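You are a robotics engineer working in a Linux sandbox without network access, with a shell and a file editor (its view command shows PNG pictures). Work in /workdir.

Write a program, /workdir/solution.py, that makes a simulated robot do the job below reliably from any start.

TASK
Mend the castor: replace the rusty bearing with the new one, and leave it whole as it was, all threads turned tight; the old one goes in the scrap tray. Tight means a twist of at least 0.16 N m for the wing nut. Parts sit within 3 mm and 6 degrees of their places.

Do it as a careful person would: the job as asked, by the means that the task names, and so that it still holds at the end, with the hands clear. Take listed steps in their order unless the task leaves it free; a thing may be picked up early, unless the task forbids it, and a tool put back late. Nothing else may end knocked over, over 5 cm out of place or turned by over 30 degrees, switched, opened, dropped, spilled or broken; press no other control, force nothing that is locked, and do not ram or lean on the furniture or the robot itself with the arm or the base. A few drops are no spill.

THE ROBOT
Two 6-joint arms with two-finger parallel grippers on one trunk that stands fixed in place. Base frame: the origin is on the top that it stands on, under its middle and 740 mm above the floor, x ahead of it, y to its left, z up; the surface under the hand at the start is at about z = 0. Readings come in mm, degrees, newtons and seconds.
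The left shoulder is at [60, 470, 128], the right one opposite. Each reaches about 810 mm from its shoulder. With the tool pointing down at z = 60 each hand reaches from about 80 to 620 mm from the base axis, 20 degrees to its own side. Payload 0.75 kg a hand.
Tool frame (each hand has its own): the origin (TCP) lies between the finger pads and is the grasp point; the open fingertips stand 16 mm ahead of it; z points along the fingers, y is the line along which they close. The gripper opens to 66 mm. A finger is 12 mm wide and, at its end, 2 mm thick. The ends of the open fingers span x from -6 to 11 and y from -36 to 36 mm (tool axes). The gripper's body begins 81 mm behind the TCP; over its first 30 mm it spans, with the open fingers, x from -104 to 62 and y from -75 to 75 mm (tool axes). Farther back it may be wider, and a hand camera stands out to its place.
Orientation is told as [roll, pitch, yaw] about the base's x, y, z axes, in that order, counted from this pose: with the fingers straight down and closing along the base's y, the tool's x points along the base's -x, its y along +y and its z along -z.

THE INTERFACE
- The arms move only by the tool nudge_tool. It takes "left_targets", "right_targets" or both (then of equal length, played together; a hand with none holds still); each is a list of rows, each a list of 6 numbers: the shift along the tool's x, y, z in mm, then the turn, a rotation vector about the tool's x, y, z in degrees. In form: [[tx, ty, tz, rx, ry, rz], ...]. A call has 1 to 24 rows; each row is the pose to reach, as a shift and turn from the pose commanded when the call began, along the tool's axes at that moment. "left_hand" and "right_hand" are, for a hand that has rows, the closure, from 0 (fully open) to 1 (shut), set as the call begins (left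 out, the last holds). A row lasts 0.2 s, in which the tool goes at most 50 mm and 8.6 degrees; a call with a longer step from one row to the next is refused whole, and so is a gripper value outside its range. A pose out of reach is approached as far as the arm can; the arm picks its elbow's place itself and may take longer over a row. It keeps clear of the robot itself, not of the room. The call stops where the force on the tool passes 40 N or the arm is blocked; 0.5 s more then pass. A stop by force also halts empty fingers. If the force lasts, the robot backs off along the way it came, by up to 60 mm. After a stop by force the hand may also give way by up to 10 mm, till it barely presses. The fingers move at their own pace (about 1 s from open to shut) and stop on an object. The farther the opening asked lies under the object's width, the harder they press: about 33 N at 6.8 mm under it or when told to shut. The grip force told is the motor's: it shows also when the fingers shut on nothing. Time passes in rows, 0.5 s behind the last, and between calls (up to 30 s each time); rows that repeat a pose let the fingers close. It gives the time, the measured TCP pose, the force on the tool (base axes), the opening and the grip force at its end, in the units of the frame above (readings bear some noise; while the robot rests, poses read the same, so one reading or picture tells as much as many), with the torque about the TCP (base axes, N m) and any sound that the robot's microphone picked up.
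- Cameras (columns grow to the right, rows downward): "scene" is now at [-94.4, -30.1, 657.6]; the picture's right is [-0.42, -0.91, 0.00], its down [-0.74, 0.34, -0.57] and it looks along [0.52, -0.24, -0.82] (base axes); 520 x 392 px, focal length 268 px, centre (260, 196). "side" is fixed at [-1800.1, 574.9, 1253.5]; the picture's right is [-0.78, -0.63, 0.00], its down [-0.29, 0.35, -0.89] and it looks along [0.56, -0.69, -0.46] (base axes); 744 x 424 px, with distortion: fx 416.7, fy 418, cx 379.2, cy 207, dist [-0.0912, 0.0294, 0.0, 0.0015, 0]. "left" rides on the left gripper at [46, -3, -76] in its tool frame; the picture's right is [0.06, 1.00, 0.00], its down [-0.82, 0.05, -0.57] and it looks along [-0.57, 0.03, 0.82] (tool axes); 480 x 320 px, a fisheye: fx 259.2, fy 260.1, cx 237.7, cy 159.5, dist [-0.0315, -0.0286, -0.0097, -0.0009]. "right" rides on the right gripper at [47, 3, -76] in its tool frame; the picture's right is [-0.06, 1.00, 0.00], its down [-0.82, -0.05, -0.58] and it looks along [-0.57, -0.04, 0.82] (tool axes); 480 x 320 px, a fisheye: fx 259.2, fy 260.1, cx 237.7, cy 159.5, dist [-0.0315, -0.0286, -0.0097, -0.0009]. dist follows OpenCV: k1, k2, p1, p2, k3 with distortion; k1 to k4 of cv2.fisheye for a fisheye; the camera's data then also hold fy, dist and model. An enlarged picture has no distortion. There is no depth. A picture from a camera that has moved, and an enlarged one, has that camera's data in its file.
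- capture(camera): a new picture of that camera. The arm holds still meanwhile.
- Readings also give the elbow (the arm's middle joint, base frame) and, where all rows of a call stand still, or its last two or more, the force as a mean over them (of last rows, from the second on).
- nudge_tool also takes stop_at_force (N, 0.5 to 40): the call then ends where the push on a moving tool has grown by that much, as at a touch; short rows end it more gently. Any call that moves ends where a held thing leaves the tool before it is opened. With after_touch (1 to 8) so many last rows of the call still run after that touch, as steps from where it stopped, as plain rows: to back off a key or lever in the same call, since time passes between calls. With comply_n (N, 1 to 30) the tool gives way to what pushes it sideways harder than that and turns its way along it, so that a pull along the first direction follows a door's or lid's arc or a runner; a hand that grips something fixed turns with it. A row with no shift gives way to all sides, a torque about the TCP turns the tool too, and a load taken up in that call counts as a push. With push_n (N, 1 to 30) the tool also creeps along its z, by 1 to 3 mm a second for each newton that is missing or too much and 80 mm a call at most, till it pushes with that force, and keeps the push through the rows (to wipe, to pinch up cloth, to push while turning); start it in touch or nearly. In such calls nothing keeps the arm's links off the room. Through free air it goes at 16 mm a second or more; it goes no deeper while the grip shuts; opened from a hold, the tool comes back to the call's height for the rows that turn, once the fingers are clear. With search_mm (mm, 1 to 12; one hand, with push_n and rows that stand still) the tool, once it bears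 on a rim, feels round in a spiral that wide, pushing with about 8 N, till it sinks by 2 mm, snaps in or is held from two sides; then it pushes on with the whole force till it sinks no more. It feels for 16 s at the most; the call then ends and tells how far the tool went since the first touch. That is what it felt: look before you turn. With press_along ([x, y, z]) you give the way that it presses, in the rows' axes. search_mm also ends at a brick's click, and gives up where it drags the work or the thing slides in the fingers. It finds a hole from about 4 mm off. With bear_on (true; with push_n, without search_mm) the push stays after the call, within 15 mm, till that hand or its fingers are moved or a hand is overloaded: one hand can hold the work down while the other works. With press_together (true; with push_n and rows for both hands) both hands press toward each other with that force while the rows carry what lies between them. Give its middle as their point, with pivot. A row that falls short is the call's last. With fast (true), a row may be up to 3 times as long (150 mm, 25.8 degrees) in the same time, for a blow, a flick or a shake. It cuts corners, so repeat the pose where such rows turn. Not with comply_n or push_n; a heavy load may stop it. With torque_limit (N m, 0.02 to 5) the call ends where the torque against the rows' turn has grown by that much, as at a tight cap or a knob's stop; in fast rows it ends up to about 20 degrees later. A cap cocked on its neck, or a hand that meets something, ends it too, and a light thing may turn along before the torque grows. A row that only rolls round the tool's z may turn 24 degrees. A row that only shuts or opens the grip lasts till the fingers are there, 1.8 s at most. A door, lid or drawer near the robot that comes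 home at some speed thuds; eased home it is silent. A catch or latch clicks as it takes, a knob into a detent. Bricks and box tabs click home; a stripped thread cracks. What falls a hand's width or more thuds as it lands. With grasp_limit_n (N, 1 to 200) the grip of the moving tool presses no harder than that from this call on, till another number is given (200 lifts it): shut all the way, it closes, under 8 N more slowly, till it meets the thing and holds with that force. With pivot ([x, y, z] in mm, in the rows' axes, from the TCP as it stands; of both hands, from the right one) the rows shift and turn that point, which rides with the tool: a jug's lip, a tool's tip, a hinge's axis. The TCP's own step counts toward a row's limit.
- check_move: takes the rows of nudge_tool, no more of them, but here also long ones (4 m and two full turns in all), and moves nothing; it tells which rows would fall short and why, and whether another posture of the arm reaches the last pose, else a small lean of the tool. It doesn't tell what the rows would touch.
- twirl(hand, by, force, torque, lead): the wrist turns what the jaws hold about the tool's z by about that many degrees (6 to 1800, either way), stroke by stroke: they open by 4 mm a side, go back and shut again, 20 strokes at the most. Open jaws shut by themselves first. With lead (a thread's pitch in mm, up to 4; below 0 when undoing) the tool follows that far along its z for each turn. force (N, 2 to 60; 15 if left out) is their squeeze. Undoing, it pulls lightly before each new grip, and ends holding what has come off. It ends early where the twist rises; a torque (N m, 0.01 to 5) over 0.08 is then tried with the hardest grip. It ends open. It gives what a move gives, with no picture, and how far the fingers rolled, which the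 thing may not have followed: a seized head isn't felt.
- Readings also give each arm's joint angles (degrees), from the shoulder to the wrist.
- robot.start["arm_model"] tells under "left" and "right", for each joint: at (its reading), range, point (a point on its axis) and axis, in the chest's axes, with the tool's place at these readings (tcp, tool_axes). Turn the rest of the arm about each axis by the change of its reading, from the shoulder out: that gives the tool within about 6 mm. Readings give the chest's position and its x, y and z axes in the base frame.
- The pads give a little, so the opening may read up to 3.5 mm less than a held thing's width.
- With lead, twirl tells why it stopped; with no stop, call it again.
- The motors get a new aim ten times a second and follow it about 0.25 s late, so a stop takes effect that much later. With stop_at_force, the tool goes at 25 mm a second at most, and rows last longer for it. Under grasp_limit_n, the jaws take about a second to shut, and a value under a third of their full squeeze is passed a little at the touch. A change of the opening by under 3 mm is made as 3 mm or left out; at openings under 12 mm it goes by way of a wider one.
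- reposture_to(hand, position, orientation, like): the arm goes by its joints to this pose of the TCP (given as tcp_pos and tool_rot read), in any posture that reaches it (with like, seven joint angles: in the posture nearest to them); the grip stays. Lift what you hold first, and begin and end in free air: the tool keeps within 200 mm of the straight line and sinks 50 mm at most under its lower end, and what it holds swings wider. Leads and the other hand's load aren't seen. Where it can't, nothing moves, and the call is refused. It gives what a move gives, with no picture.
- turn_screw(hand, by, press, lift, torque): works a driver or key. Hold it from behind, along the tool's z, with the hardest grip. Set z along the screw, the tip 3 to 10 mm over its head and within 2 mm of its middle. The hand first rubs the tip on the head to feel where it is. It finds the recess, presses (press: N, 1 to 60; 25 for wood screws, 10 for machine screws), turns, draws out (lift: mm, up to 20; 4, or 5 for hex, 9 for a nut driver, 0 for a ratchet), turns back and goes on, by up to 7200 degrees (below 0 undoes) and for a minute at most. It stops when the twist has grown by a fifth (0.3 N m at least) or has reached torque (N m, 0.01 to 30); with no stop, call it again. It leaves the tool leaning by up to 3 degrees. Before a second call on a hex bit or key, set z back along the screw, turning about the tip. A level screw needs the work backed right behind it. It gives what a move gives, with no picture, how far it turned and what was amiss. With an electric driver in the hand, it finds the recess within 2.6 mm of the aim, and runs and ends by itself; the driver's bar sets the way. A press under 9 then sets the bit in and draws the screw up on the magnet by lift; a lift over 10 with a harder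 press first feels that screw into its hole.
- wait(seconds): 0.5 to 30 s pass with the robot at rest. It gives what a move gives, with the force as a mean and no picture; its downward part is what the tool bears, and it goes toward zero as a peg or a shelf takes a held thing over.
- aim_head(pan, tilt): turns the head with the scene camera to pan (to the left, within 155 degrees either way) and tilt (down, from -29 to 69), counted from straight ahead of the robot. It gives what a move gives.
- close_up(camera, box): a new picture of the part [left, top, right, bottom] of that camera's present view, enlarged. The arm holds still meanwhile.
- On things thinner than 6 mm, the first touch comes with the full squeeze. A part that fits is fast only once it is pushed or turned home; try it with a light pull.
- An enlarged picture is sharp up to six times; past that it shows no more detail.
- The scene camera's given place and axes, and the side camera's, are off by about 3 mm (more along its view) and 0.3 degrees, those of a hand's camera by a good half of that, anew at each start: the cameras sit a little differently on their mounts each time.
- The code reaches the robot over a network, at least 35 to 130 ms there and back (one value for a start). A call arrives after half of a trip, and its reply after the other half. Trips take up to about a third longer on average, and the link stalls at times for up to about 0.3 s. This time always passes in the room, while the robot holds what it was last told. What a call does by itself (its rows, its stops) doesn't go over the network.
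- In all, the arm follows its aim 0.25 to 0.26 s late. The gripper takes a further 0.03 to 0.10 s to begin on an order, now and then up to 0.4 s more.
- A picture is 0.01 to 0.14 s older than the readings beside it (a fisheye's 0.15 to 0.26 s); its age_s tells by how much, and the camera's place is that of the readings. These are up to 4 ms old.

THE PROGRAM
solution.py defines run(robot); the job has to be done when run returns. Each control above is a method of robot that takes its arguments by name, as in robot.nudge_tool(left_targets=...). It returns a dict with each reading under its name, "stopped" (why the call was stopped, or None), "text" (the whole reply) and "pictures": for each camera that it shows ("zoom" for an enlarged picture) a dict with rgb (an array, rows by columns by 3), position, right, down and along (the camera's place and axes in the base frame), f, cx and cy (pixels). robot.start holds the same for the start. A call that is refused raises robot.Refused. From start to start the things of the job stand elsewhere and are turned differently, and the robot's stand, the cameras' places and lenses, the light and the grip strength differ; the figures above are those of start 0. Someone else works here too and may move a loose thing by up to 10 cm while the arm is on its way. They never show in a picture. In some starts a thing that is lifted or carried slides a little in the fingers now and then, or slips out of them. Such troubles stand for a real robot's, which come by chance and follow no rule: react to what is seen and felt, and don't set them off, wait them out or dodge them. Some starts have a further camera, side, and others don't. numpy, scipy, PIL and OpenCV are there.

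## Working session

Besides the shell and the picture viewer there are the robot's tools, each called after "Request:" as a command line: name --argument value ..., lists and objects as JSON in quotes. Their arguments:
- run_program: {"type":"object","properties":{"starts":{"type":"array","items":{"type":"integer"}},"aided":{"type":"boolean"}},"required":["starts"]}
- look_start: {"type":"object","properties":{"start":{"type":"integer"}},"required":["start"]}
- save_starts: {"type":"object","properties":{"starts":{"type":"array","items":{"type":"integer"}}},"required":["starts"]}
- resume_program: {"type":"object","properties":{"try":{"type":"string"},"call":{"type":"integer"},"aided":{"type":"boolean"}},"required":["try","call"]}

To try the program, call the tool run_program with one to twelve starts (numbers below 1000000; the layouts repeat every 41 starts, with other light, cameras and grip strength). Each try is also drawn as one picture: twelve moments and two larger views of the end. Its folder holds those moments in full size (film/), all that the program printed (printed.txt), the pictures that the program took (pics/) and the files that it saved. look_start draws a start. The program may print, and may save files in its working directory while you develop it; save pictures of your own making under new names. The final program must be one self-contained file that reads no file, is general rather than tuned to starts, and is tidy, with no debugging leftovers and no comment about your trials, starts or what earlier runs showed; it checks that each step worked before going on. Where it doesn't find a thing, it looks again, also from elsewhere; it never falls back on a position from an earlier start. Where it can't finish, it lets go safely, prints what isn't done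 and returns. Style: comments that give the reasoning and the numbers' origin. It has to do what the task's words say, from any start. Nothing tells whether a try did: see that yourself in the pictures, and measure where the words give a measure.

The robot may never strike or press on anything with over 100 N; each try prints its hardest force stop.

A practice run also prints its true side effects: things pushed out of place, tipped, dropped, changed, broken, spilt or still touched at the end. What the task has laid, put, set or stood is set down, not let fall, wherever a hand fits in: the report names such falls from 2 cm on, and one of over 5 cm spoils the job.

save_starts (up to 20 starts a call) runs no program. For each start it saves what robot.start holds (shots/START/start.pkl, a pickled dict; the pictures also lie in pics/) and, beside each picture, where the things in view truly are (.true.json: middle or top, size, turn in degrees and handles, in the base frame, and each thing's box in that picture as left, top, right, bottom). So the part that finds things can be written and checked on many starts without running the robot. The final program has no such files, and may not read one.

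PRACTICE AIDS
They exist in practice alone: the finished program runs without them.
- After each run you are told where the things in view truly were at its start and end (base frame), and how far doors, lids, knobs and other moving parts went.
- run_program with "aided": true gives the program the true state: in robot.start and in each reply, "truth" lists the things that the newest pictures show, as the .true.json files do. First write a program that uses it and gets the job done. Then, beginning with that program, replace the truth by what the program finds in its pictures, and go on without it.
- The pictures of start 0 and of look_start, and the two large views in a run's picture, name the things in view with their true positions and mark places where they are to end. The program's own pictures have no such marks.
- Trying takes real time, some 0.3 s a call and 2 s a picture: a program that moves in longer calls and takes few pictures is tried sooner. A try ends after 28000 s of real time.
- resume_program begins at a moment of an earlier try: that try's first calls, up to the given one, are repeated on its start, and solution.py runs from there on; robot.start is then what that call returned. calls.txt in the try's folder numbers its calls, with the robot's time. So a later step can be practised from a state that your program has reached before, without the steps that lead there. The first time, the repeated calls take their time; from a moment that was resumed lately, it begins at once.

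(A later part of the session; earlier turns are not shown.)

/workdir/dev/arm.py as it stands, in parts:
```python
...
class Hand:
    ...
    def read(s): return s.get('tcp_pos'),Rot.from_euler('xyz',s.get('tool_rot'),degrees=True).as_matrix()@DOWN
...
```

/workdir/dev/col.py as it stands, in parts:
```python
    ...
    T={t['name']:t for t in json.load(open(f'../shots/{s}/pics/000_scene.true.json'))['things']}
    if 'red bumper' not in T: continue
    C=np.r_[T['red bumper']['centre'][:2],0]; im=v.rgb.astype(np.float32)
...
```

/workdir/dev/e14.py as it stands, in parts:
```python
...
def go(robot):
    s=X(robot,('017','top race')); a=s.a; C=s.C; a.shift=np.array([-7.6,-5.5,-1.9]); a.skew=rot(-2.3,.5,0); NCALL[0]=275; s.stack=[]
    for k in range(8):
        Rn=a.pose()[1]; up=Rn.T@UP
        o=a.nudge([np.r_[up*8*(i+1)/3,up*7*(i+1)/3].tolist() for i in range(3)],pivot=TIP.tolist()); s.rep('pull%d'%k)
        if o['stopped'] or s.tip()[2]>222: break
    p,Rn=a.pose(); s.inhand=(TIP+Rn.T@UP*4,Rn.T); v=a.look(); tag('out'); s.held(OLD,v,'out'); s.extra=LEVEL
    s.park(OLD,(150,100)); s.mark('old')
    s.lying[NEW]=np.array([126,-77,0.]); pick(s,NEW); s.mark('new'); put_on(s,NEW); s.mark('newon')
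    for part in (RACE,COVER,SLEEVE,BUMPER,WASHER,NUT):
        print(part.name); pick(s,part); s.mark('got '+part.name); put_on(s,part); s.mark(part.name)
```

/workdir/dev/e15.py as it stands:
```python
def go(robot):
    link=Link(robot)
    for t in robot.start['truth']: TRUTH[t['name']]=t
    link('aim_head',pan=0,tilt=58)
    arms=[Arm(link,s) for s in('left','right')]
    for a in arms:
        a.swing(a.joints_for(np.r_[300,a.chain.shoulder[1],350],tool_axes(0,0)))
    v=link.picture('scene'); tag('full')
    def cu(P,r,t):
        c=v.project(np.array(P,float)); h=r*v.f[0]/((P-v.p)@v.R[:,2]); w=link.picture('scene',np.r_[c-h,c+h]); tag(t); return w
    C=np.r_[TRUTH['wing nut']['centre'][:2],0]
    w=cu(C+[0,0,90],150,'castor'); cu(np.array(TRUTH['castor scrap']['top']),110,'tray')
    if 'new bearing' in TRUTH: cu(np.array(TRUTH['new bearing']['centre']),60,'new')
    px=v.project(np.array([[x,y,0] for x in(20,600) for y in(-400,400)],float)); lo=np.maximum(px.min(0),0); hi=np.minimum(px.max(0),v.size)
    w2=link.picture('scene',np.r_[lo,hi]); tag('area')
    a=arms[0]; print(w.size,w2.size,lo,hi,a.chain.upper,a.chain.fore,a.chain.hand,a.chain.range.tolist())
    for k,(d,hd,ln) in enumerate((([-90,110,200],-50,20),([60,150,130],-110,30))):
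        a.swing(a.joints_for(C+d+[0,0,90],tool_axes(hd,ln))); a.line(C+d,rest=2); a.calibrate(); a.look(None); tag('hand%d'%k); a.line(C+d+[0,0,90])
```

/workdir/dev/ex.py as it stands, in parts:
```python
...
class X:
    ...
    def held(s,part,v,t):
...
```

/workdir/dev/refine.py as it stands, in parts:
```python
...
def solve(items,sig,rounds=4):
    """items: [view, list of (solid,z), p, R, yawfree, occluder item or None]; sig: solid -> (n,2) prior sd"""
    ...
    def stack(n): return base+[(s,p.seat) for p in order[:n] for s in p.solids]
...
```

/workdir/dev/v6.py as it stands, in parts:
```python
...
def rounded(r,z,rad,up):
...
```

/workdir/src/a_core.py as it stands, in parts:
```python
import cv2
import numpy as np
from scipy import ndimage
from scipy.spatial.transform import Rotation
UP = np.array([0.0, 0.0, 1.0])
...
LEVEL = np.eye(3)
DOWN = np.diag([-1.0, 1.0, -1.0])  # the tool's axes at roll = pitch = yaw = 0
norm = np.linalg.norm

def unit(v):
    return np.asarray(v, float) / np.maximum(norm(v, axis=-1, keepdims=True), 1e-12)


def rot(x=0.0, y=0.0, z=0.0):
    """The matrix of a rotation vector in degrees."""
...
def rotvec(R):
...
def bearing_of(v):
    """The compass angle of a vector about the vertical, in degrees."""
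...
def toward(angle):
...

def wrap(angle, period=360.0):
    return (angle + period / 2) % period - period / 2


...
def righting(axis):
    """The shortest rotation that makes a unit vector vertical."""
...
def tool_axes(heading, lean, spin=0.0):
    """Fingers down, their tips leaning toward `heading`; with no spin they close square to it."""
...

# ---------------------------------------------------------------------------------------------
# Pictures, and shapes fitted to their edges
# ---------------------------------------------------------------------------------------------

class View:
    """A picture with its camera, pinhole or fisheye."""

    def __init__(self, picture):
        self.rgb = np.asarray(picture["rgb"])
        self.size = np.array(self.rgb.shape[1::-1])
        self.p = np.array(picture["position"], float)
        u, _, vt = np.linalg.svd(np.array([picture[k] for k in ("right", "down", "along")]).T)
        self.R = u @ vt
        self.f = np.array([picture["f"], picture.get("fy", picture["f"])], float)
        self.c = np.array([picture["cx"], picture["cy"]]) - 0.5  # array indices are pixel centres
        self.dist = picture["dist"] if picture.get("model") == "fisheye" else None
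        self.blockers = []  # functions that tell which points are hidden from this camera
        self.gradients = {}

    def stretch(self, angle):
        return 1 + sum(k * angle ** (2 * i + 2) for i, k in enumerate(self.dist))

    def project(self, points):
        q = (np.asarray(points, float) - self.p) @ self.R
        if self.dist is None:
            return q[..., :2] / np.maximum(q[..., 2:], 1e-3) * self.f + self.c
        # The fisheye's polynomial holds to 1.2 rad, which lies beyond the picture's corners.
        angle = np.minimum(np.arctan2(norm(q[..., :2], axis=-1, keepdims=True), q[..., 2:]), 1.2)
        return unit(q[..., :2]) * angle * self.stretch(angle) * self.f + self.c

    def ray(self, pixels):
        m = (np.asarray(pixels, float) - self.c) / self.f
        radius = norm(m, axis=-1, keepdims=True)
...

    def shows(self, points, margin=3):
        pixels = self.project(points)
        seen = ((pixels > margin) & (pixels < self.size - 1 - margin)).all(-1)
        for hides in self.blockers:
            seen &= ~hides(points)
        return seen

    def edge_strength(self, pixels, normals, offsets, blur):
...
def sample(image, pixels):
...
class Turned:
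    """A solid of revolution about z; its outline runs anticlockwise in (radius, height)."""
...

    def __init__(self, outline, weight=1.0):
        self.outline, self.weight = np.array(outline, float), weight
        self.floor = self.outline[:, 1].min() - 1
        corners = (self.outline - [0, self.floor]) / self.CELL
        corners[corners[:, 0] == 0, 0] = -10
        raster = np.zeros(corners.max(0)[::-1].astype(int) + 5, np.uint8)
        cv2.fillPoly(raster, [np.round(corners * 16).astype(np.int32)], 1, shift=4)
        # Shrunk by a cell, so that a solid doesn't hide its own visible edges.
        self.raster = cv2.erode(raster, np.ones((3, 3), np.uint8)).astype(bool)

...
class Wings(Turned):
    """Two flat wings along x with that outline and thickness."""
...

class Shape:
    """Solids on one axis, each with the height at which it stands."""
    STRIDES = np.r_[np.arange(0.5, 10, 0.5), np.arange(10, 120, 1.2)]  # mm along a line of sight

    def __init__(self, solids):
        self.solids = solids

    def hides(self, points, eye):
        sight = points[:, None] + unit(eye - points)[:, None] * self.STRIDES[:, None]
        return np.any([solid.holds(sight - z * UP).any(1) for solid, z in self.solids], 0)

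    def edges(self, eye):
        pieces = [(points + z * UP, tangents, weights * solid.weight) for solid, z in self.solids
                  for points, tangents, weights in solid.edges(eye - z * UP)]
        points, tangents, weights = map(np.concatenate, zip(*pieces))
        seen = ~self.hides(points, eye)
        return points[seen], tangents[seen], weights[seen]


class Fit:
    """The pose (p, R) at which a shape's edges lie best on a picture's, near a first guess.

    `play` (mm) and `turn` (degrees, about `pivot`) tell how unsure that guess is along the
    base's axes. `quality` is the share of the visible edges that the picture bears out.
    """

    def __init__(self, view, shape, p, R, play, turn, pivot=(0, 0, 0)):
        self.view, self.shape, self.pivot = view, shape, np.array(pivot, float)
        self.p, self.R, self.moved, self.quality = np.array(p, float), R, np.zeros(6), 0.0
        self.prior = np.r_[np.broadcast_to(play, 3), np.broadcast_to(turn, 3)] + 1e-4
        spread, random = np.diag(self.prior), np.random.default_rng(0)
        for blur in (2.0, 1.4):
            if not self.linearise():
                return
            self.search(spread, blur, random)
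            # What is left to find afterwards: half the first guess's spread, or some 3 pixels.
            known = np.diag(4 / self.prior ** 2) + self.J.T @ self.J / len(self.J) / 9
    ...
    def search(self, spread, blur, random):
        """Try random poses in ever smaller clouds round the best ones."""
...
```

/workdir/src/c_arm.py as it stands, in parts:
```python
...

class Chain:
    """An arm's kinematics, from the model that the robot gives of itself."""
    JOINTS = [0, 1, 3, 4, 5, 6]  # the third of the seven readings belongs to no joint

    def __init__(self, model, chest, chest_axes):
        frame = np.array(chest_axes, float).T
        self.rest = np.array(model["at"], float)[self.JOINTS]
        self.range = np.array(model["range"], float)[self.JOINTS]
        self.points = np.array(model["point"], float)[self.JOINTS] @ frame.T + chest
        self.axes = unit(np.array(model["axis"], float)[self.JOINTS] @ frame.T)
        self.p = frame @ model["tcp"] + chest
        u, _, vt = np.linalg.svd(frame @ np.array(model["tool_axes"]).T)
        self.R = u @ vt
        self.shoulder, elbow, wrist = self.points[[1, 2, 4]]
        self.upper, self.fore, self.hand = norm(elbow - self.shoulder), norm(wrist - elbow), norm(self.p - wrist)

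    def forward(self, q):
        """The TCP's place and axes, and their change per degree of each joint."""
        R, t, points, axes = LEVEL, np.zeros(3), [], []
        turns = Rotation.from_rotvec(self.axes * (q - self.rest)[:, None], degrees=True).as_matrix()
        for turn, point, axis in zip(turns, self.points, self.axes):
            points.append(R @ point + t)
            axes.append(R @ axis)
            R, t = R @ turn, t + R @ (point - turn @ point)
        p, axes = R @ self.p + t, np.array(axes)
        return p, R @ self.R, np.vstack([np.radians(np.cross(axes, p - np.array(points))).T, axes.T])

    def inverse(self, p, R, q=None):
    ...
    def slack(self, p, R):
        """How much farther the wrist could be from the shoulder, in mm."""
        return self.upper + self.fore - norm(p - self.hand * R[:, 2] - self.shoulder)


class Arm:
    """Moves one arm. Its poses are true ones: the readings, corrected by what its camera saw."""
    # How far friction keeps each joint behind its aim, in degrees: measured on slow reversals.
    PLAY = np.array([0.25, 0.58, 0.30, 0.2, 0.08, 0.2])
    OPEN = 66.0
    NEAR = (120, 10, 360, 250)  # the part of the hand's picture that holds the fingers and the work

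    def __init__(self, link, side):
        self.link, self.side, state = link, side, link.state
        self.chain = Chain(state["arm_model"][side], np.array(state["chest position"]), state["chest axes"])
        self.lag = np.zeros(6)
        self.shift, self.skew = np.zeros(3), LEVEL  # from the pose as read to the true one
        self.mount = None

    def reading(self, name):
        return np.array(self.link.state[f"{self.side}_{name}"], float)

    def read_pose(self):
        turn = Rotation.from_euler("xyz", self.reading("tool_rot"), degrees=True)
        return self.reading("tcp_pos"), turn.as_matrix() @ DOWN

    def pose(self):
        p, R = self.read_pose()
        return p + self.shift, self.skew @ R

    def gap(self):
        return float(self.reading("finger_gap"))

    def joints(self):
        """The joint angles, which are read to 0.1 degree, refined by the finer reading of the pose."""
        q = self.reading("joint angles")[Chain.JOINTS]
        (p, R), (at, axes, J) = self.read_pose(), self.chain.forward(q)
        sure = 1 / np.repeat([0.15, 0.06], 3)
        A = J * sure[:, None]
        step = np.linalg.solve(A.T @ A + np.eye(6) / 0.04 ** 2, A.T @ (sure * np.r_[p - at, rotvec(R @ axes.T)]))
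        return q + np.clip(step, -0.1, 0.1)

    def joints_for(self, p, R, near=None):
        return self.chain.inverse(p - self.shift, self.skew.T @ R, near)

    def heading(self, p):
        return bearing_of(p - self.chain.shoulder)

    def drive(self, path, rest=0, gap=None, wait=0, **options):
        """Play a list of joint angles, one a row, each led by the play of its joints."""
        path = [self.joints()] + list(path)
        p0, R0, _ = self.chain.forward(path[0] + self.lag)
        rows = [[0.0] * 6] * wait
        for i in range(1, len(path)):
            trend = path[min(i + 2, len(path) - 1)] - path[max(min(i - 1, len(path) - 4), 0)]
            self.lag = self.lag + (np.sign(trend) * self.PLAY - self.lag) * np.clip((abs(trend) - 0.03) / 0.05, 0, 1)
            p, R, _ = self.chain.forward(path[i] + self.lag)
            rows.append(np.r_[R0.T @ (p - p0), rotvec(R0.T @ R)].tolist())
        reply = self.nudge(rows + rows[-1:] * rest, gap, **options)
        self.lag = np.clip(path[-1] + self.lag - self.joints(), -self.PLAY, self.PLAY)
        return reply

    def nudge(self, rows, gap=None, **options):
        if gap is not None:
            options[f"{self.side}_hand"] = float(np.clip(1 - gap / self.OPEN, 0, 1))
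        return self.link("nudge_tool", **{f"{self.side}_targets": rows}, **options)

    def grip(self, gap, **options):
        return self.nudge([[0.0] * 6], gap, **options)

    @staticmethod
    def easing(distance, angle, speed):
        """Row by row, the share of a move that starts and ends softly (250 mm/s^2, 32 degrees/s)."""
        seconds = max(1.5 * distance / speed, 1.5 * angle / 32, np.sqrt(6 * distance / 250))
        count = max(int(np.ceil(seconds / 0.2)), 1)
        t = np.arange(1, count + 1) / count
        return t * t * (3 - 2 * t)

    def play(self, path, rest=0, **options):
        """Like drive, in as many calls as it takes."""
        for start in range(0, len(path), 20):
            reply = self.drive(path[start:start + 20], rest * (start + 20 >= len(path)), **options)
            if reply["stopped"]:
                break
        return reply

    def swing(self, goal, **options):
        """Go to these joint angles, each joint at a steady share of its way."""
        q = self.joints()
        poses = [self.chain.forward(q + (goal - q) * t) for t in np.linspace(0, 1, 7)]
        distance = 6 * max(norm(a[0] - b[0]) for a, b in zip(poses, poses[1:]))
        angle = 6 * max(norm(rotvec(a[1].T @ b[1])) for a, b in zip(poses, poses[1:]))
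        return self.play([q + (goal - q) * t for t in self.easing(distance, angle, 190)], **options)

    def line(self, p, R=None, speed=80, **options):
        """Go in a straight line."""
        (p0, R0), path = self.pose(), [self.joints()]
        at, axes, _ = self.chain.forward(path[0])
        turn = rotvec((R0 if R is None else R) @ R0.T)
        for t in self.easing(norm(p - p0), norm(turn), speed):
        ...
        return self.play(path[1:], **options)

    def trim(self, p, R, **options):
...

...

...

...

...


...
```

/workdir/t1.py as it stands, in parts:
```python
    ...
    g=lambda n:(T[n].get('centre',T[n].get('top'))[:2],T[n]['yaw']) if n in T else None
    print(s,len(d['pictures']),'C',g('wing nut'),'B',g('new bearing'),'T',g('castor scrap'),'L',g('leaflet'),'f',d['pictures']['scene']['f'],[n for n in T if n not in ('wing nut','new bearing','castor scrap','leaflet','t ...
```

View /tmp/a.png

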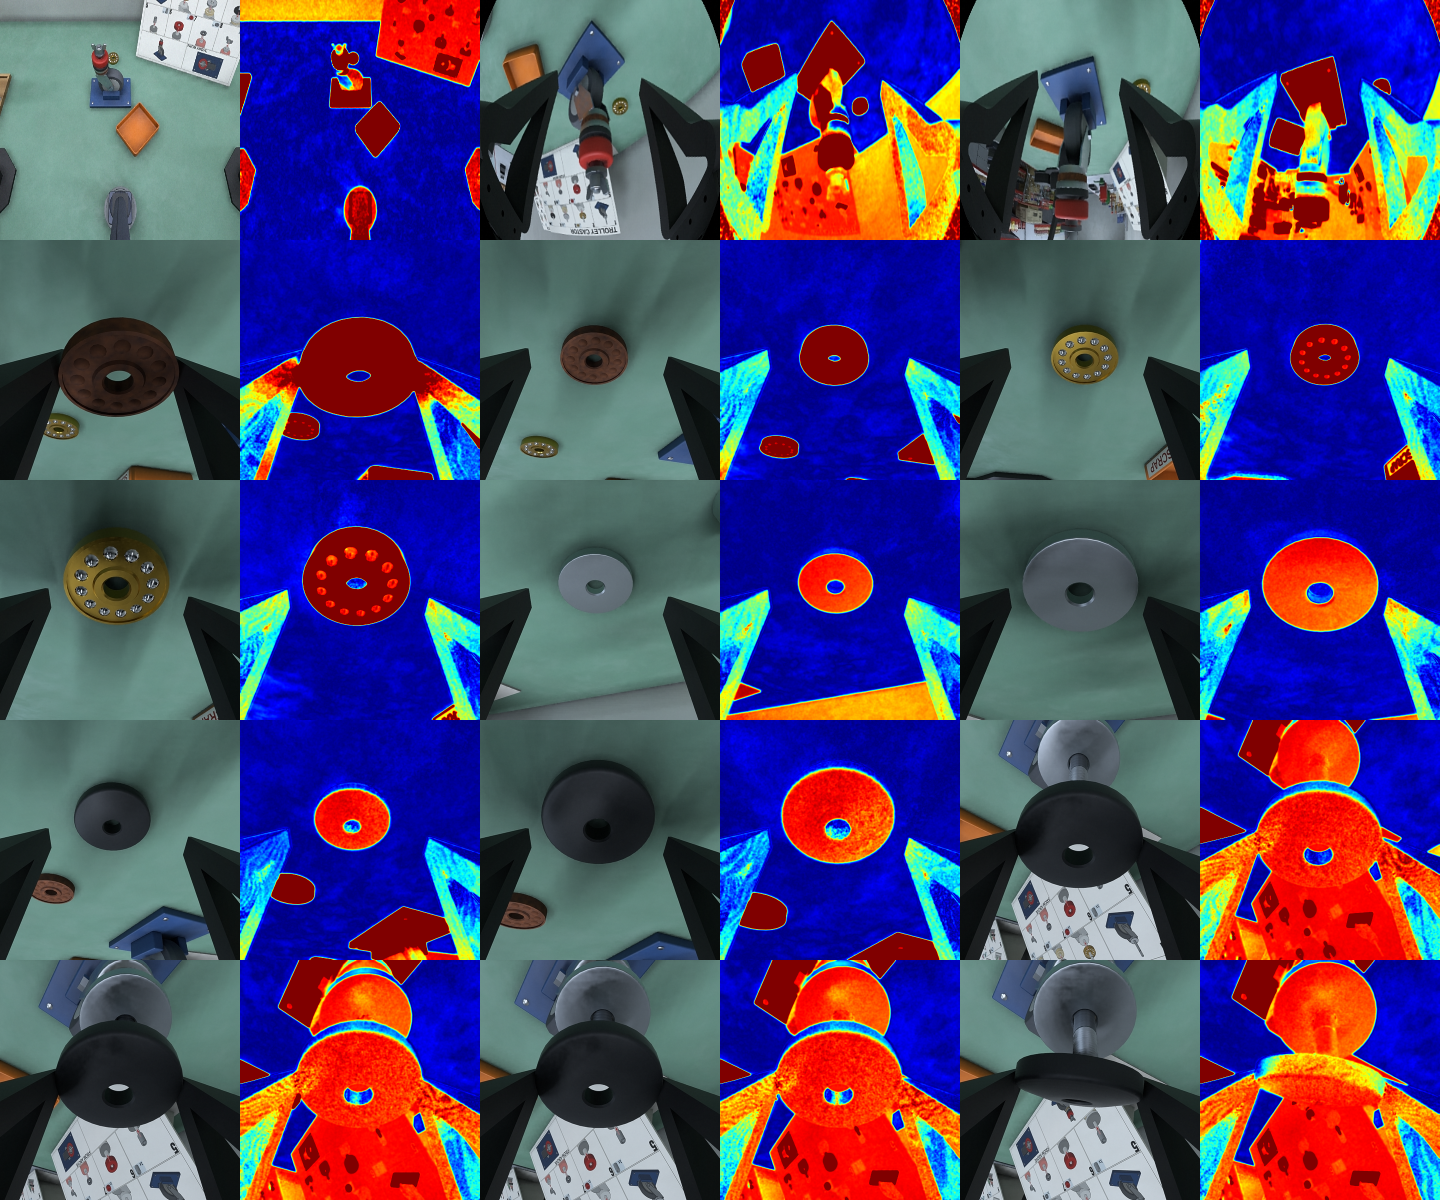

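```bash
cd /workdir; cp -r src /tmp/src_old; cp -r src dev/src_exp; python - <<'EOF'
import re
s=open('src/a_core.py').read()
s=s.replace('''import cv2
import numpy as np
''','''"""Mends the castor: takes it apart down to the rusty bearing, scraps that, and builds it up anew.

The head's camera tells where things lie. The arms' readings are millimetres and degrees off, so
each grip and each threading is guided by the hand's own camera: the parts' outlines are fitted
to the picture's edges, and the readings are corrected by the result. Units: mm, degrees, N.
"""
import itertools

import cv2
import numpy as np
''')
s=s.replace('''def unit(v):''','''class Mishap(Exception):
    """A step went otherwise than planned: look again, and try anew."""


class Impasse(Exception):
    """The job can't be finished."""


def unit(v):''')
s=s.replace('''def wrap(angle''','''def circle(radius, count=12):
    return radius * np.array([toward(360 * i / count) for i in range(count)])


def wrap(angle''')
s=s.replace('''    def __init__(self, picture):
        self.rgb = np.asarray(picture["rgb"])''','''    def __init__(self, picture, camera, mat_hue):
        self.rgb, self.camera, self.mat_hue = np.asarray(picture["rgb"]), camera, mat_hue''')
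s=s.replace('''        self.blockers = []  # functions that tell which points are hidden from this camera
''','''        self.blockers = []  # shapes in the way, with their poses in the camera's frame
''')
s=s.replace('''    def shows(self, points, margin=3):
        pixels = self.project(points)
        seen = ((pixels > margin) & (pixels < self.size - 1 - margin)).all(-1)
        for hides in self.blockers:
            seen &= ~hides(points)
        return seen
''','''    def block(self, shape, p, R):
        self.blockers.append((shape, self.R.T @ (p - self.p), self.R.T @ R))

    def shows(self, points):
        pixels, sight = self.project(points), (points - self.p) @ self.R
        seen = ((pixels > 3) & (pixels < self.size - 4)).all(-1)
        for shape, p, R in self.blockers:
            # Only the stretch of each line of sight that passes the shape needs to be followed.
            near = unit(sight[seen]) * np.minimum(norm(sight[seen], axis=1, keepdims=True), norm(p) + 35)
            seen[seen] = ~shape.hides((near - p) @ R, -R.T @ p)
        return seen

    def colour(self, points):
        """Red and blue against green, in logarithms and counted from the mat's, and log brightness.

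        The first two are a hue that stays the same in shadow and under any colour cast.
        """
        image = np.log(cv2.GaussianBlur(self.rgb.astype(np.float32), (0, 0), 1.0) + 6)
        red, green, blue = np.moveaxis(sample(image, np.atleast_3d(self.project(points).T).T), -1, 0)
        colour = np.stack([red - green, blue - green, (red + green + blue) / 3], -1)
        return colour.reshape(np.shape(points)) - [*self.mat_hue, 0]
''')
s=s.replace('''class Shape:
    """Solids on one axis, each with the height at which it stands."""
    STRIDES = np.r_[np.arange(0.5, 10, 0.5), np.arange(10, 120, 1.2)]  # mm along a line of sight

    def __init__(self, solids):
        self.solids = solids

    def hides(self, points, eye):
        sight = points[:, None] + unit(eye - points)[:, None] * self.STRIDES[:, None]
        return np.any([solid.holds(sight - z * UP).any(1) for solid, z in self.solids], 0)

    def edges(self, eye):
        pieces = [(points + z * UP, tangents, weights * solid.weight) for solid, z in self.solids
                  for points, tangents, weights in solid.edges(eye - z * UP)]
''','''class Box:
    """A block between two corners, perhaps with another one as a hollow in it."""

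    def __init__(self, low, high, hollow=None):
        self.low, self.high, self.hollow = np.array(low, float), np.array(high, float), hollow

    def holds(self, points, skin=0.3):
        inside = ((points > self.low + skin) & (points < self.high - skin)).all(-1)
        return inside & ~self.hollow.holds(points, -skin) if self.hollow else inside

    def edges(self, eye):
        """The level edges, short of the corners, which may be rounded."""
        for axis, across in ((0, 1), (1, 0)):
            along = np.arange(self.low[axis] + 7, self.high[axis] - 7, 4.0)
            for side, level in itertools.product((self.low, self.high), repeat=2):
                points = np.outer(along, LEVEL[axis]) + side[across] * LEVEL[across] + level[2] * UP
                yield points, np.tile(LEVEL[axis], (len(along), 1)), np.ones(len(along))
        if self.hollow:
            yield from self.hollow.edges(eye)


class Shape:
    """Solids, each with its offset from the shape's origin."""
    STRIDES = np.r_[np.arange(0.5, 10, 0.5), np.arange(10, 120, 1.2)]  # mm along a line of sight

    def __init__(self, solids=(), placed=()):
        self.solids = [(solid, np.zeros(3)) for solid in solids] + list(placed)

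    def hides(self, points, eye):
        sight = points[:, None] + unit(eye - points)[:, None] * self.STRIDES[:, None]
        return np.any([solid.holds(sight - at).any(1) for solid, at in self.solids], 0)

    def edges(self, eye):
        pieces = [(points + at, tangents, weights) for solid, at in self.solids
                  for points, tangents, weights in solid.edges(eye - at)]
''')
s=s.replace('''    def __init__(self, outline, weight=1.0):
        self.outline, self.weight = np.array(outline, float), weight
''','''    def __init__(self, outline):
        self.outline = np.array(outline, float)
''')
s=s.rstrip()+'''


def find_pose(view, shape, p, R, play, turn, pivot=(0, 0, 0)):
    """A Fit; where the first guess proves too far off, one that is begun from a wider search."""
    best = Fit(view, shape, p, R, play, turn, pivot)
    for wider in (2, 4):
        if best.quality < Fit.GOOD:
            rough = Fit(view, shape, p, R, np.multiply(play, wider), np.multiply(turn, wider ** 0.7), pivot)
            fine = Fit(view, shape, rough.p, rough.R, play, turn, pivot)
            best = fine if fine.quality > best.quality + 0.05 else best
    return best


'''
s=s.replace('''    base's axes. `quality` is the share of the visible edges that the picture bears out.
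    """
''','''    base's axes. `quality` is the share of the visible edges that the picture bears out.
    """
    # A shape in its true pose has some 0.7 to 0.9, since steel mirrors the mat and so loses
    # edges; chance gives up to about 0.45.
    GOOD, FAIR = 0.65, 0.52
''')
open('src/a_core.py','w').write(s)
EOF
cat > src/b_parts.py <<'EOF'
# ---------------------------------------------------------------------------------------------
# The hand, the castor and its parts. Sizes are the gripper's data, or read off the pictures.
# ---------------------------------------------------------------------------------------------

TIP = np.array([3.7, 0.0, 15.0])  # the middle between the fingertips, in the tool frame
OPEN = 66.0


class Fingers:
    """The two V-shaped fingers at some opening, in the tool frame."""

    def __init__(self, gap):
        self.half = gap / 2

    @staticmethod
    def section(back):
        """So far behind the tips: half the width, and the inner and outer face beyond the gap."""
        return 5.5 + 0.38 * back, 0.1 * back - 0.7, 2 + 0.42 * back

    def holds(self, points):
        back, out = TIP[2] + 0.5 - points[..., 2], abs(points[..., 1]) - self.half
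        width, inner, outer = self.section(back)
        return (back > 0) & (back < 70) & (abs(points[..., 0] - TIP[0]) < width) & (out > inner) & (out < outer)

    def edges(self, _eye):
        """The three edges of each tip that the hand's camera sees against the background."""
        along = np.linspace(0.08, 0.92, 12)[:, None]
        for x, y, way in ((-1.2, -0.2, [9.9, 0, 0]), (-1.2, -0.2, [-11.3, 3.1, -30]), (8.7, 1.3, [3.4, 8.5, -18])):
            for side in ([1, 1, 1], [1, -1, 1]):
                yield (([x, self.half + y, TIP[2]] + along * way) * side,
                       np.tile(unit(way) * side, (len(along), 1)), np.ones(len(along)))

    def hull(self):
        return np.array([[TIP[0] + x * width, side * (self.half + y), TIP[2] - back, 0]
                         for back in (0, 4, 9, 16, 25, 36, 50, 65, 80)
                         for width, *faces in [self.section(back)]
                         for x, y, side in itertools.product((-1, 0, 1), faces, (-1, 1))])


# Balls (x, y, z, radius) that outline the gripper: its rail, the bracket, the camera, the motor.
BODY = np.array([*itertools.product((-30, 0, 30), np.linspace(-75, 75, 9), (-81, -111), [0]),
                 *itertools.product((-104, -80, -55), (-25, 0, 25), (-100, -145), [0]),
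                 (50, 0, -80, 18), (50, 0, -110, 18), (0, 0, -150, 40), (0, 0, -200, 40)])

# Hues as View.colour gives them. Dark plastic has the hue of steel, at a third of its brightness.
HUES = {"mat": (0, 0), "blue": (0, 0.45), "orange": (0.85, -0.55), "red": (1.3, 0), "gold": (0.42, -0.45),
        "rust": (0.72, -0.12), "grey": (0.2, 0.12)}


def hue_is(colour, name):
    """Whether that is the nearest of the known hues."""
    nearest = norm(colour[..., None, :2] - np.array(list(HUES.values())), axis=-1).argmin(-1)
    return nearest == list(HUES).index(name)


def ring(outer, height, bore=7.1, mouth=7.5):
    return Turned([(bore, 0), (outer, 0), (outer, height), (mouth, height)])


class Part:
    """A loose part; heights count from its foot.

    seat: the foot's height on the castor; width: between the fingers; hold: the height of the
    fingertips on it, above any wider part below; squeeze: the grip, gentle on rubber and plastic.
    """

    def __init__(self, name, solids, hue, seat, width, hold, squeeze=200):
        self.name, self.solids, self.shape, self.hue = name, solids, Shape(solids), hue
        self.seat, self.width, self.hold, self.squeeze = seat, width, hold, squeeze
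        self.radius, self.height = np.vstack([solid.outline for solid in solids]).max(0)
        self.middle = UP * self.height / 2
        # The nut's hub is gripped on the tool's axis, so that the wrist can roll about it.
        self.winged = len(solids) > 1
        self.pinch = TIP * [not self.winged, 1, 1]

    def turn(self, tilt, spin):
        """How unsure its attitude is; a ring looks the same however it is spun."""
        return [tilt, tilt, spin * self.winged]

    def hull(self):
        rim = np.vstack([circle(self.radius), [0, 0, 0]])
        return np.vstack([rim, rim + self.height * UP])


OLD = Part("rusty bearing", [ring(26, 9)], "rust", seat=128, width=52, hold=2.5)
NEW = Part("new bearing", [ring(26, 9)], "gold", seat=128, width=52, hold=2.5)
RACE = Part("top race", [ring(28, 7.8)], "grey", seat=137, width=56, hold=1.5)
COVER = Part("dust cover", [Turned([(7, 0), (29, 0), (29, 6.9), (27.5, 8), (14, 12), (7.5, 11.8)])],
             "grey", seat=145, width=58, hold=2.0, squeeze=25)
SLEEVE = Part("steel sleeve", [ring(11, 30)], "grey", seat=157, width=22, hold=14.0)
BUMPER = Part("red bumper", [Turned([(12.5, 0), (25.5, 0), (27.3, 0.5), (28.5, 1.8), (29, 3.5), (29, 18.5),
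                                     (28.5, 20.2), (27.3, 21.5), (25.5, 22), (16, 22), (12.2, 19.8)])],
              "red", seat=157, width=58, hold=8.0, squeeze=15)
WASHER = Part("thick washer", [ring(18, 6, mouth=7.1)], "grey", seat=187, width=35, hold=0.0)
NUT = Part("wing nut", [Turned([(6.5, 0), (11.7, 0), (10, 14.5), (6.5, 14.5)]),
                        Wings([(11, 3), (20.5, 7.3), (22, 9), (25.3, 21.3), (23.3, 24), (17, 24), (10, 14.5)], 4.6)],
           "grey", seat=193.3, width=22, hold=4.0, squeeze=20)
KEPT = [RACE, COVER, SLEEVE, BUMPER, WASHER, NUT]  # in the order of the leaflet, from the bearing up

STEM_TOP = 212.3
THREAD_END = 204.2  # the nut's foot, where it leaves the thread
PITCH = 1.75  # M12
STEM = Turned([(0, 120), (24.5, 120), (24.3, 128), (5.95, 128), (5.95, 209.6), (4.9, STEM_TOP), (0, STEM_TOP)])
# The castor's frame has its origin on the table under the stem, and its x toward the wheel.
PLATE = Box((-54, -53, 0), (114, 53, 9))
FRAME = [Box((0, -34, 0), (68, 34, 35)), Box((-16, -17, 0), (84, 17, 110)),  # chocks, wheel
         Box((-26, -26, 0), (26, 26, 121)), Box((20, -31, 0), (52, 31, 100))]  # the fork's head, its legs
TRAY = Box((-55, -65, 0), (55, 65, 28), Box((-52, -62, 4), (52, 62, 28)))


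EOF
python - <<'EOF'
s=open('/workdir/src/c_arm.py').read()
i=s.index('class Chain:'); j=s.index('class Arm:')
chain=s[i:j]
chain=chain.replace('''    def forward(self, q):
        """The TCP's place and axes, and their change per degree of each joint."""
        R, t, points, axes = LEVEL, np.zeros(3), [], []
''','''    def links(self, q):
        """The TCP's place and axes, and a point on each joint with its axis."""
        R, t, points, axes = LEVEL, np.zeros(3), [], []
''').replace('''        p, axes = R @ self.p + t, np.array(axes)
        return p, R @ self.R, np.vstack([np.radians(np.cross(axes, p - np.array(points))).T, axes.T])
''','''        return R @ self.p + t, R @ self.R, np.array(points), np.array(axes)

    def forward(self, q):
        """The TCP's place and axes, and their change per degree of each joint."""
        p, R, points, axes = self.links(q)
        return p, R, np.vstack([np.radians(np.cross(axes, p - points)).T, axes.T])
''').replace('''        self.upper, self.fore, self.hand = norm(elbow - self.shoulder), norm(wrist - elbow), norm(self.p - wrist)
''','''        self.length, self.hand = norm(elbow - self.shoulder) + norm(wrist - elbow), norm(self.p - wrist)
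''').replace('self.upper + self.fore -','self.length -')
head='''# ---------------------------------------------------------------------------------------------
# The arms
# ---------------------------------------------------------------------------------------------

class Link:
    """Calls the robot and remembers the newest value of every reading."""

    def __init__(self, robot):
        self.robot, self.state, self.mat_hues = robot, dict(robot.start), {}

    def __call__(self, control, **arguments):
        try:
            reply = getattr(self.robot, control)(**arguments)
        except self.robot.Refused as refusal:
            raise Mishap(f"{control} was refused: {refusal}") from None
        self.state.update(reply)
        return reply

    def picture(self, camera, box=None):
        if box is None:
            picture = self("capture", camera=camera)["pictures"][camera]
        else:
            picture = self("close_up", camera=camera, box=[float(b) for b in box])["pictures"]["zoom"]
        return View(picture, camera, self.mat_hues.get(camera, np.zeros(2)))

    def learn_hue(self, view, points):
        """Most of these points are on the mat: that gives its hue as this camera sees it."""
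        view.mat_hue = view.mat_hue + np.median(view.colour(points[view.shows(points)]), 0)[:2]
        self.mat_hues[view.camera] = view.mat_hue


'''
arm='''class Arm:
    """Moves one arm. Its poses are true ones: the readings, corrected by what its camera saw."""
    PLAY = np.array([0.25, 0.58, 0.30, 0.2, 0.08, 0.2])  # degrees that friction keeps each joint behind
    NEAR = (115, 0, 365, 250)  # the part of the hand's picture that holds the fingertips and the work

    def __init__(self, link, side):
        self.link, self.side, state = link, side, link.state
        self.chain = Chain(state["arm_model"][side], np.array(state["chest position"]), state["chest axes"])
        self.lag = np.zeros(6)
        self.shift, self.skew = np.zeros(3), LEVEL  # from the pose as read to the true one
        self.errors = []  # poses, each with the shift and skew that were seen there
        self.mount = None  # from the camera's given place to its true one, in the tool frame
        self.part, self.grasp = None, None  # what is held, and its pose in the tool frame

    def reading(self, name):
        return np.array(self.link.state[f"{self.side}_{name}"], float)

    def read_pose(self):
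        turn = Rotation.from_euler("xyz", self.reading("tool_rot"), degrees=True)
        return self.reading("tcp_pos"), turn.as_matrix() @ DOWN

    def pose(self):
        p, R = self.read_pose()
        return p + self.shift, self.skew @ R

    def tip(self):
        p, R = self.pose()
        return p + R @ TIP

    def gap(self):
        return float(self.reading("finger_gap"))

    def load(self):
        """The pose of the part that is held."""
        p, R = self.pose()
        return p + R @ self.grasp[0], R @ self.grasp[1]

    def set_load(self, place, axes):
        p, R = self.pose()
        self.grasp = R.T @ (place - p), R.T @ axes

    def pose_for_load(self, place, heading):
        """The tool's pose that has the held part upright with its foot at this place."""
        R = tool_axes(heading, 0)
        R = righting(R @ self.grasp[1][:, 2]) @ R
        return place - R @ self.grasp[0], R

    def joints(self):
        """The joint angles, which are read to 0.1 degree, refined by the finer reading of the pose."""
        q = self.reading("joint angles")[Chain.JOINTS]
        (p, R), (at, axes, J) = self.read_pose(), self.chain.forward(q)
        sure = 1 / np.repeat([0.15, 0.06], 3)
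        A, miss = J * sure[:, None], sure * np.r_[p - at, rotvec(R @ axes.T)]
        return q + np.clip(np.linalg.solve(A.T @ A + np.eye(6) / 0.04 ** 2, A.T @ miss), -0.1, 0.1)

    def slack(self, p, R):
        return self.chain.slack(p - self.shift, self.skew.T @ R)

    def joints_for(self, p, R, slack=10):
        """The joint angles for a pose, or None if it isn't within easy reach."""
        if self.slack(p, R) < slack:
            return None
        q = self.chain.inverse(p - self.shift, self.skew.T @ R)
        within = ((q > self.chain.range[:, 0] + 3) & (q < self.chain.range[:, 1] - 3)).all()
        # Rolled farther than this, the gripper's bracket would come against the forearm.
        return q if within and abs(q[5]) < 112 and norm(self.chain.forward(q)[0] + self.shift - p) < 1 else None

    def heading(self, p):
        """The way that the arm points when it reaches for p."""
        return bearing_of(p - self.chain.shoulder)

    def nudge(self, rows, gap=None, **options):
        if gap is not None:
            options[f"{self.side}_hand"] = float(np.clip(1 - gap / OPEN, 0, 1))
        stopped = self.link("nudge_tool", **{f"{self.side}_targets": rows}, **options)["stopped"]
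        if self.part and (self.gap() < self.part.width - 9 or "left the tool" in (stopped or "")):
            name, self.part, self.lag = self.part.name, None, np.zeros(6)
            raise Mishap(f"the {name} has left the fingers")
        if stopped:
            self.lag = np.zeros(6)
            if "torque_limit" not in options:
                raise Mishap(stopped)
        return stopped

    def drive(self, path, rest=0, **options):
        """Play a list of joint angles, one a row, each led by the play of its joints."""
        path, rows = [self.joints()] + list(path), []
        p0, R0, _ = self.chain.forward(path[0] + self.lag)
        for i in range(1, len(path)):
            trend = path[min(i + 2, len(path) - 1)] - path[max(min(i - 1, len(path) - 4), 0)]
            self.lag += (np.sign(trend) * self.PLAY - self.lag) * np.clip((abs(trend) - 0.03) / 0.05, 0, 1)
            p, R, _ = self.chain.forward(path[i] + self.lag)
            rows.append(np.r_[R0.T @ (p - p0), rotvec(R0.T @ R)].tolist())
        self.nudge(rows + rows[-1:] * rest, **options)
        self.lag = np.clip(path[-1] + self.lag - self.joints(), -self.PLAY, self.PLAY)

    @staticmethod
    def easing(distance, angle, speed):
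        """Row by row, the share of a move that starts and ends softly (250 mm/s^2, 30 degrees/s)."""
        seconds = max(1.5 * distance / speed, 1.5 * angle / 30, np.sqrt(6 * distance / 250))
        count = max(int(np.ceil(seconds / 0.2)), 1)
        t = np.arange(1, count + 1) / count
        return t * t * (3 - 2 * t)

    def play(self, path, rest=0, **options):
        """Like drive, in as many calls as it takes."""
        for start in range(0, len(path), 22):
            self.drive(path[start:start + 22], rest * (start + 22 >= len(path)), **options)

    def swing(self, goal, **options):
        """Go to these joint angles, each joint at a steady share of its way."""
        q = self.joints()
        poses = [self.chain.forward(q + (goal - q) * t) for t in np.linspace(0, 1, 7)]
        distance = 6 * max(norm(a[0] - b[0]) for a, b in zip(poses, poses[1:]))
        angle = 6 * max(norm(rotvec(a[1].T @ b[1])) for a, b in zip(poses, poses[1:]))
        self.play([q + (goal - q) * t for t in self.easing(distance, angle, 190)], **options)

    def line(self, p, R=None, speed=80, **options):
        """Go in a straight line."""
        (p0, R0), path = self.pose(), [self.joints()]
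        at, axes, _ = self.chain.forward(path[0])
        turn = rotvec((R0 if R is None else R) @ R0.T)
        for t in self.easing(norm(p - p0), norm(turn), speed):
            step = at + (p - p0) * t, rot(*turn * t) @ axes
            if self.chain.slack(*step) < min(1, self.chain.slack(at, axes)):
                raise Mishap("a straight move would lead out of reach")
            path.append(self.chain.inverse(*step, path[-1]))
        self.play(path[1:], **options)

    def trim(self, p, R, **options):
        """Make up a small miss, if possible without the shoulder's joints, which move in jerks."""
        q, (p0, R0) = self.joints(), self.pose()
        J, miss = self.chain.forward(q)[2], np.r_[p - p0, rotvec(R @ R0.T)]
        sure = 1 / np.array([0.3, 0.3, 0.5, 0.8, 0.8, 0.8])  # mm and degrees that matter alike
        choices = []
        for free, price in (([2, 3, 4, 5], 0), ([0, 2, 3, 4, 5], 1), ([1, 2, 3, 4, 5], 5), (range(6), 6)):
            A, step = J[:, free] * sure[:, None], np.zeros(6)
            step[list(free)] = np.linalg.solve(A.T @ A + np.eye(len(free)), A.T @ (sure * miss))
            choices.append((norm(sure * (J @ step - miss)) ** 2 + price, step))
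        step = min(choices, key=lambda choice: choice[0])[1]
        self.drive([q + step * t for t in (0.3, 0.7, 1)], **options)

    def reach(self, p, R, within=1.0, tries=4, **options):
        """Go to a pose and make up for what the soft joints fall short."""
        for _ in range(tries):
            p0, R0 = self.pose()
            angle = norm(rotvec(R @ R0.T))
            if norm(p - p0) < within and angle < 2:
                break
            (self.trim if norm(p - p0) < 10 and angle < 3 else self.line)(p, R, **options)

    def roll(self, angle, rise=0.0, pace=22.5, **options):
        """Turn about the tool's z, clockwise from above, by `pace` degrees a row."""
        count = max(int(np.ceil(abs(angle) / pace)), 1)
        return self.nudge([[0, 0, -rise * i / count, 0, 0, angle * i / count] for i in range(1, count + 1)],
                          **options)

    def press(self, force, rows=8):
        """Creep straight down till the hand presses with this force, or back till it does no more."""
        self.nudge([[0.0] * 6] * rows, push_n=force, press_along=(-self.read_pose()[1][2]).tolist())

    def open(self, gap=OPEN):
        self.part = None
        self.nudge([[0.0] * 6], gap)

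    def take(self, part, place, axes):
        """Shut the fingers on a part in that pose; their gap tells whether they have got it."""
        self.nudge([[0.0] * 6], 0, grasp_limit_n=part.squeeze)
        # The pads give by up to 3.5 mm, and rubber a little more.
        if not -4.5 < self.gap() - part.width < 2.5:
            raise Mishap(f"the fingers are {self.gap():.0f} mm apart on the {part.name}")
        self.part = part
        self.set_load(place, axes)

    def look(self, box=NEAR):
        """A picture from the hand, with the camera's true place and the fingers marked as in the way."""
        view = self.link.picture(self.side, box)
        p, R = self.read_pose()
        view.p = p + self.shift + self.skew @ (view.p - p + R @ self.mount)
        view.R = self.skew @ view.R
        view.block(Shape([Fingers(self.gap())]), *self.pose())
        if self.part:
            self.check_load(view)
        return view

    def check_load(self, view):
        """See how the held part really sits, since it may slide and tip in the fingers."""
        part = self.part
        fit = find_pose(view, part.shape, *self.load(), 2, part.turn(3, 3), (part.hold + 3) * UP)
        if fit.quality > Fit.FAIR:
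            self.set_load(fit.p, fit.R)
        view.load_seen = fit.quality > Fit.FAIR
        view.block(part.shape, *self.load())

    def calibrate(self):
        """Find how the camera really sits on the hand, from where it sees the fingertips."""
        view, (p, R) = self.link.picture(self.side, self.NEAR), self.read_pose()
        fit = Fit(view, Shape([Fingers(self.gap())]), p, R, 2.5, 0)
        if fit.quality > 0.8:
            self.mount = R.T @ (p - fit.p)
            # The upper third of the picture lies between the fingertips and the foot of the arm.
            pixels = np.array(list(itertools.product(*np.linspace((9, 9), view.size * [0.98, 0.35], 30).T)))
            self.link.learn_hue(view, view.p + 300 * view.ray(pixels))

    def correct(self, view, fit, place):
        """What was fitted is known to stand upright at `place`: blame the difference on the readings."""
        (p, R), back = self.pose(), righting(fit.R[:, 2])
        self.shift, self.skew = self.shift + place + back @ (p - fit.p) - p, back @ self.skew
        view.p, view.R = place + back @ (view.p - fit.p), back @ view.R
        self.errors = [error for error in self.errors if norm(error[0] - p) > 25] + [(p, R, self.shift, self.skew)]

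    def recall(self, p, R):
        """Expect the readings to err at this pose as they did at the most similar one."""
        if self.errors:
            self.shift, self.skew = min(self.errors, key=lambda error: norm(error[0] - p)
                                        + norm(rotvec(error[1].T @ R)))[2:]


'''
open('/workdir/src/c_arm.py','w').write(head+chain+arm)
EOF
```

```text
(no output)
```

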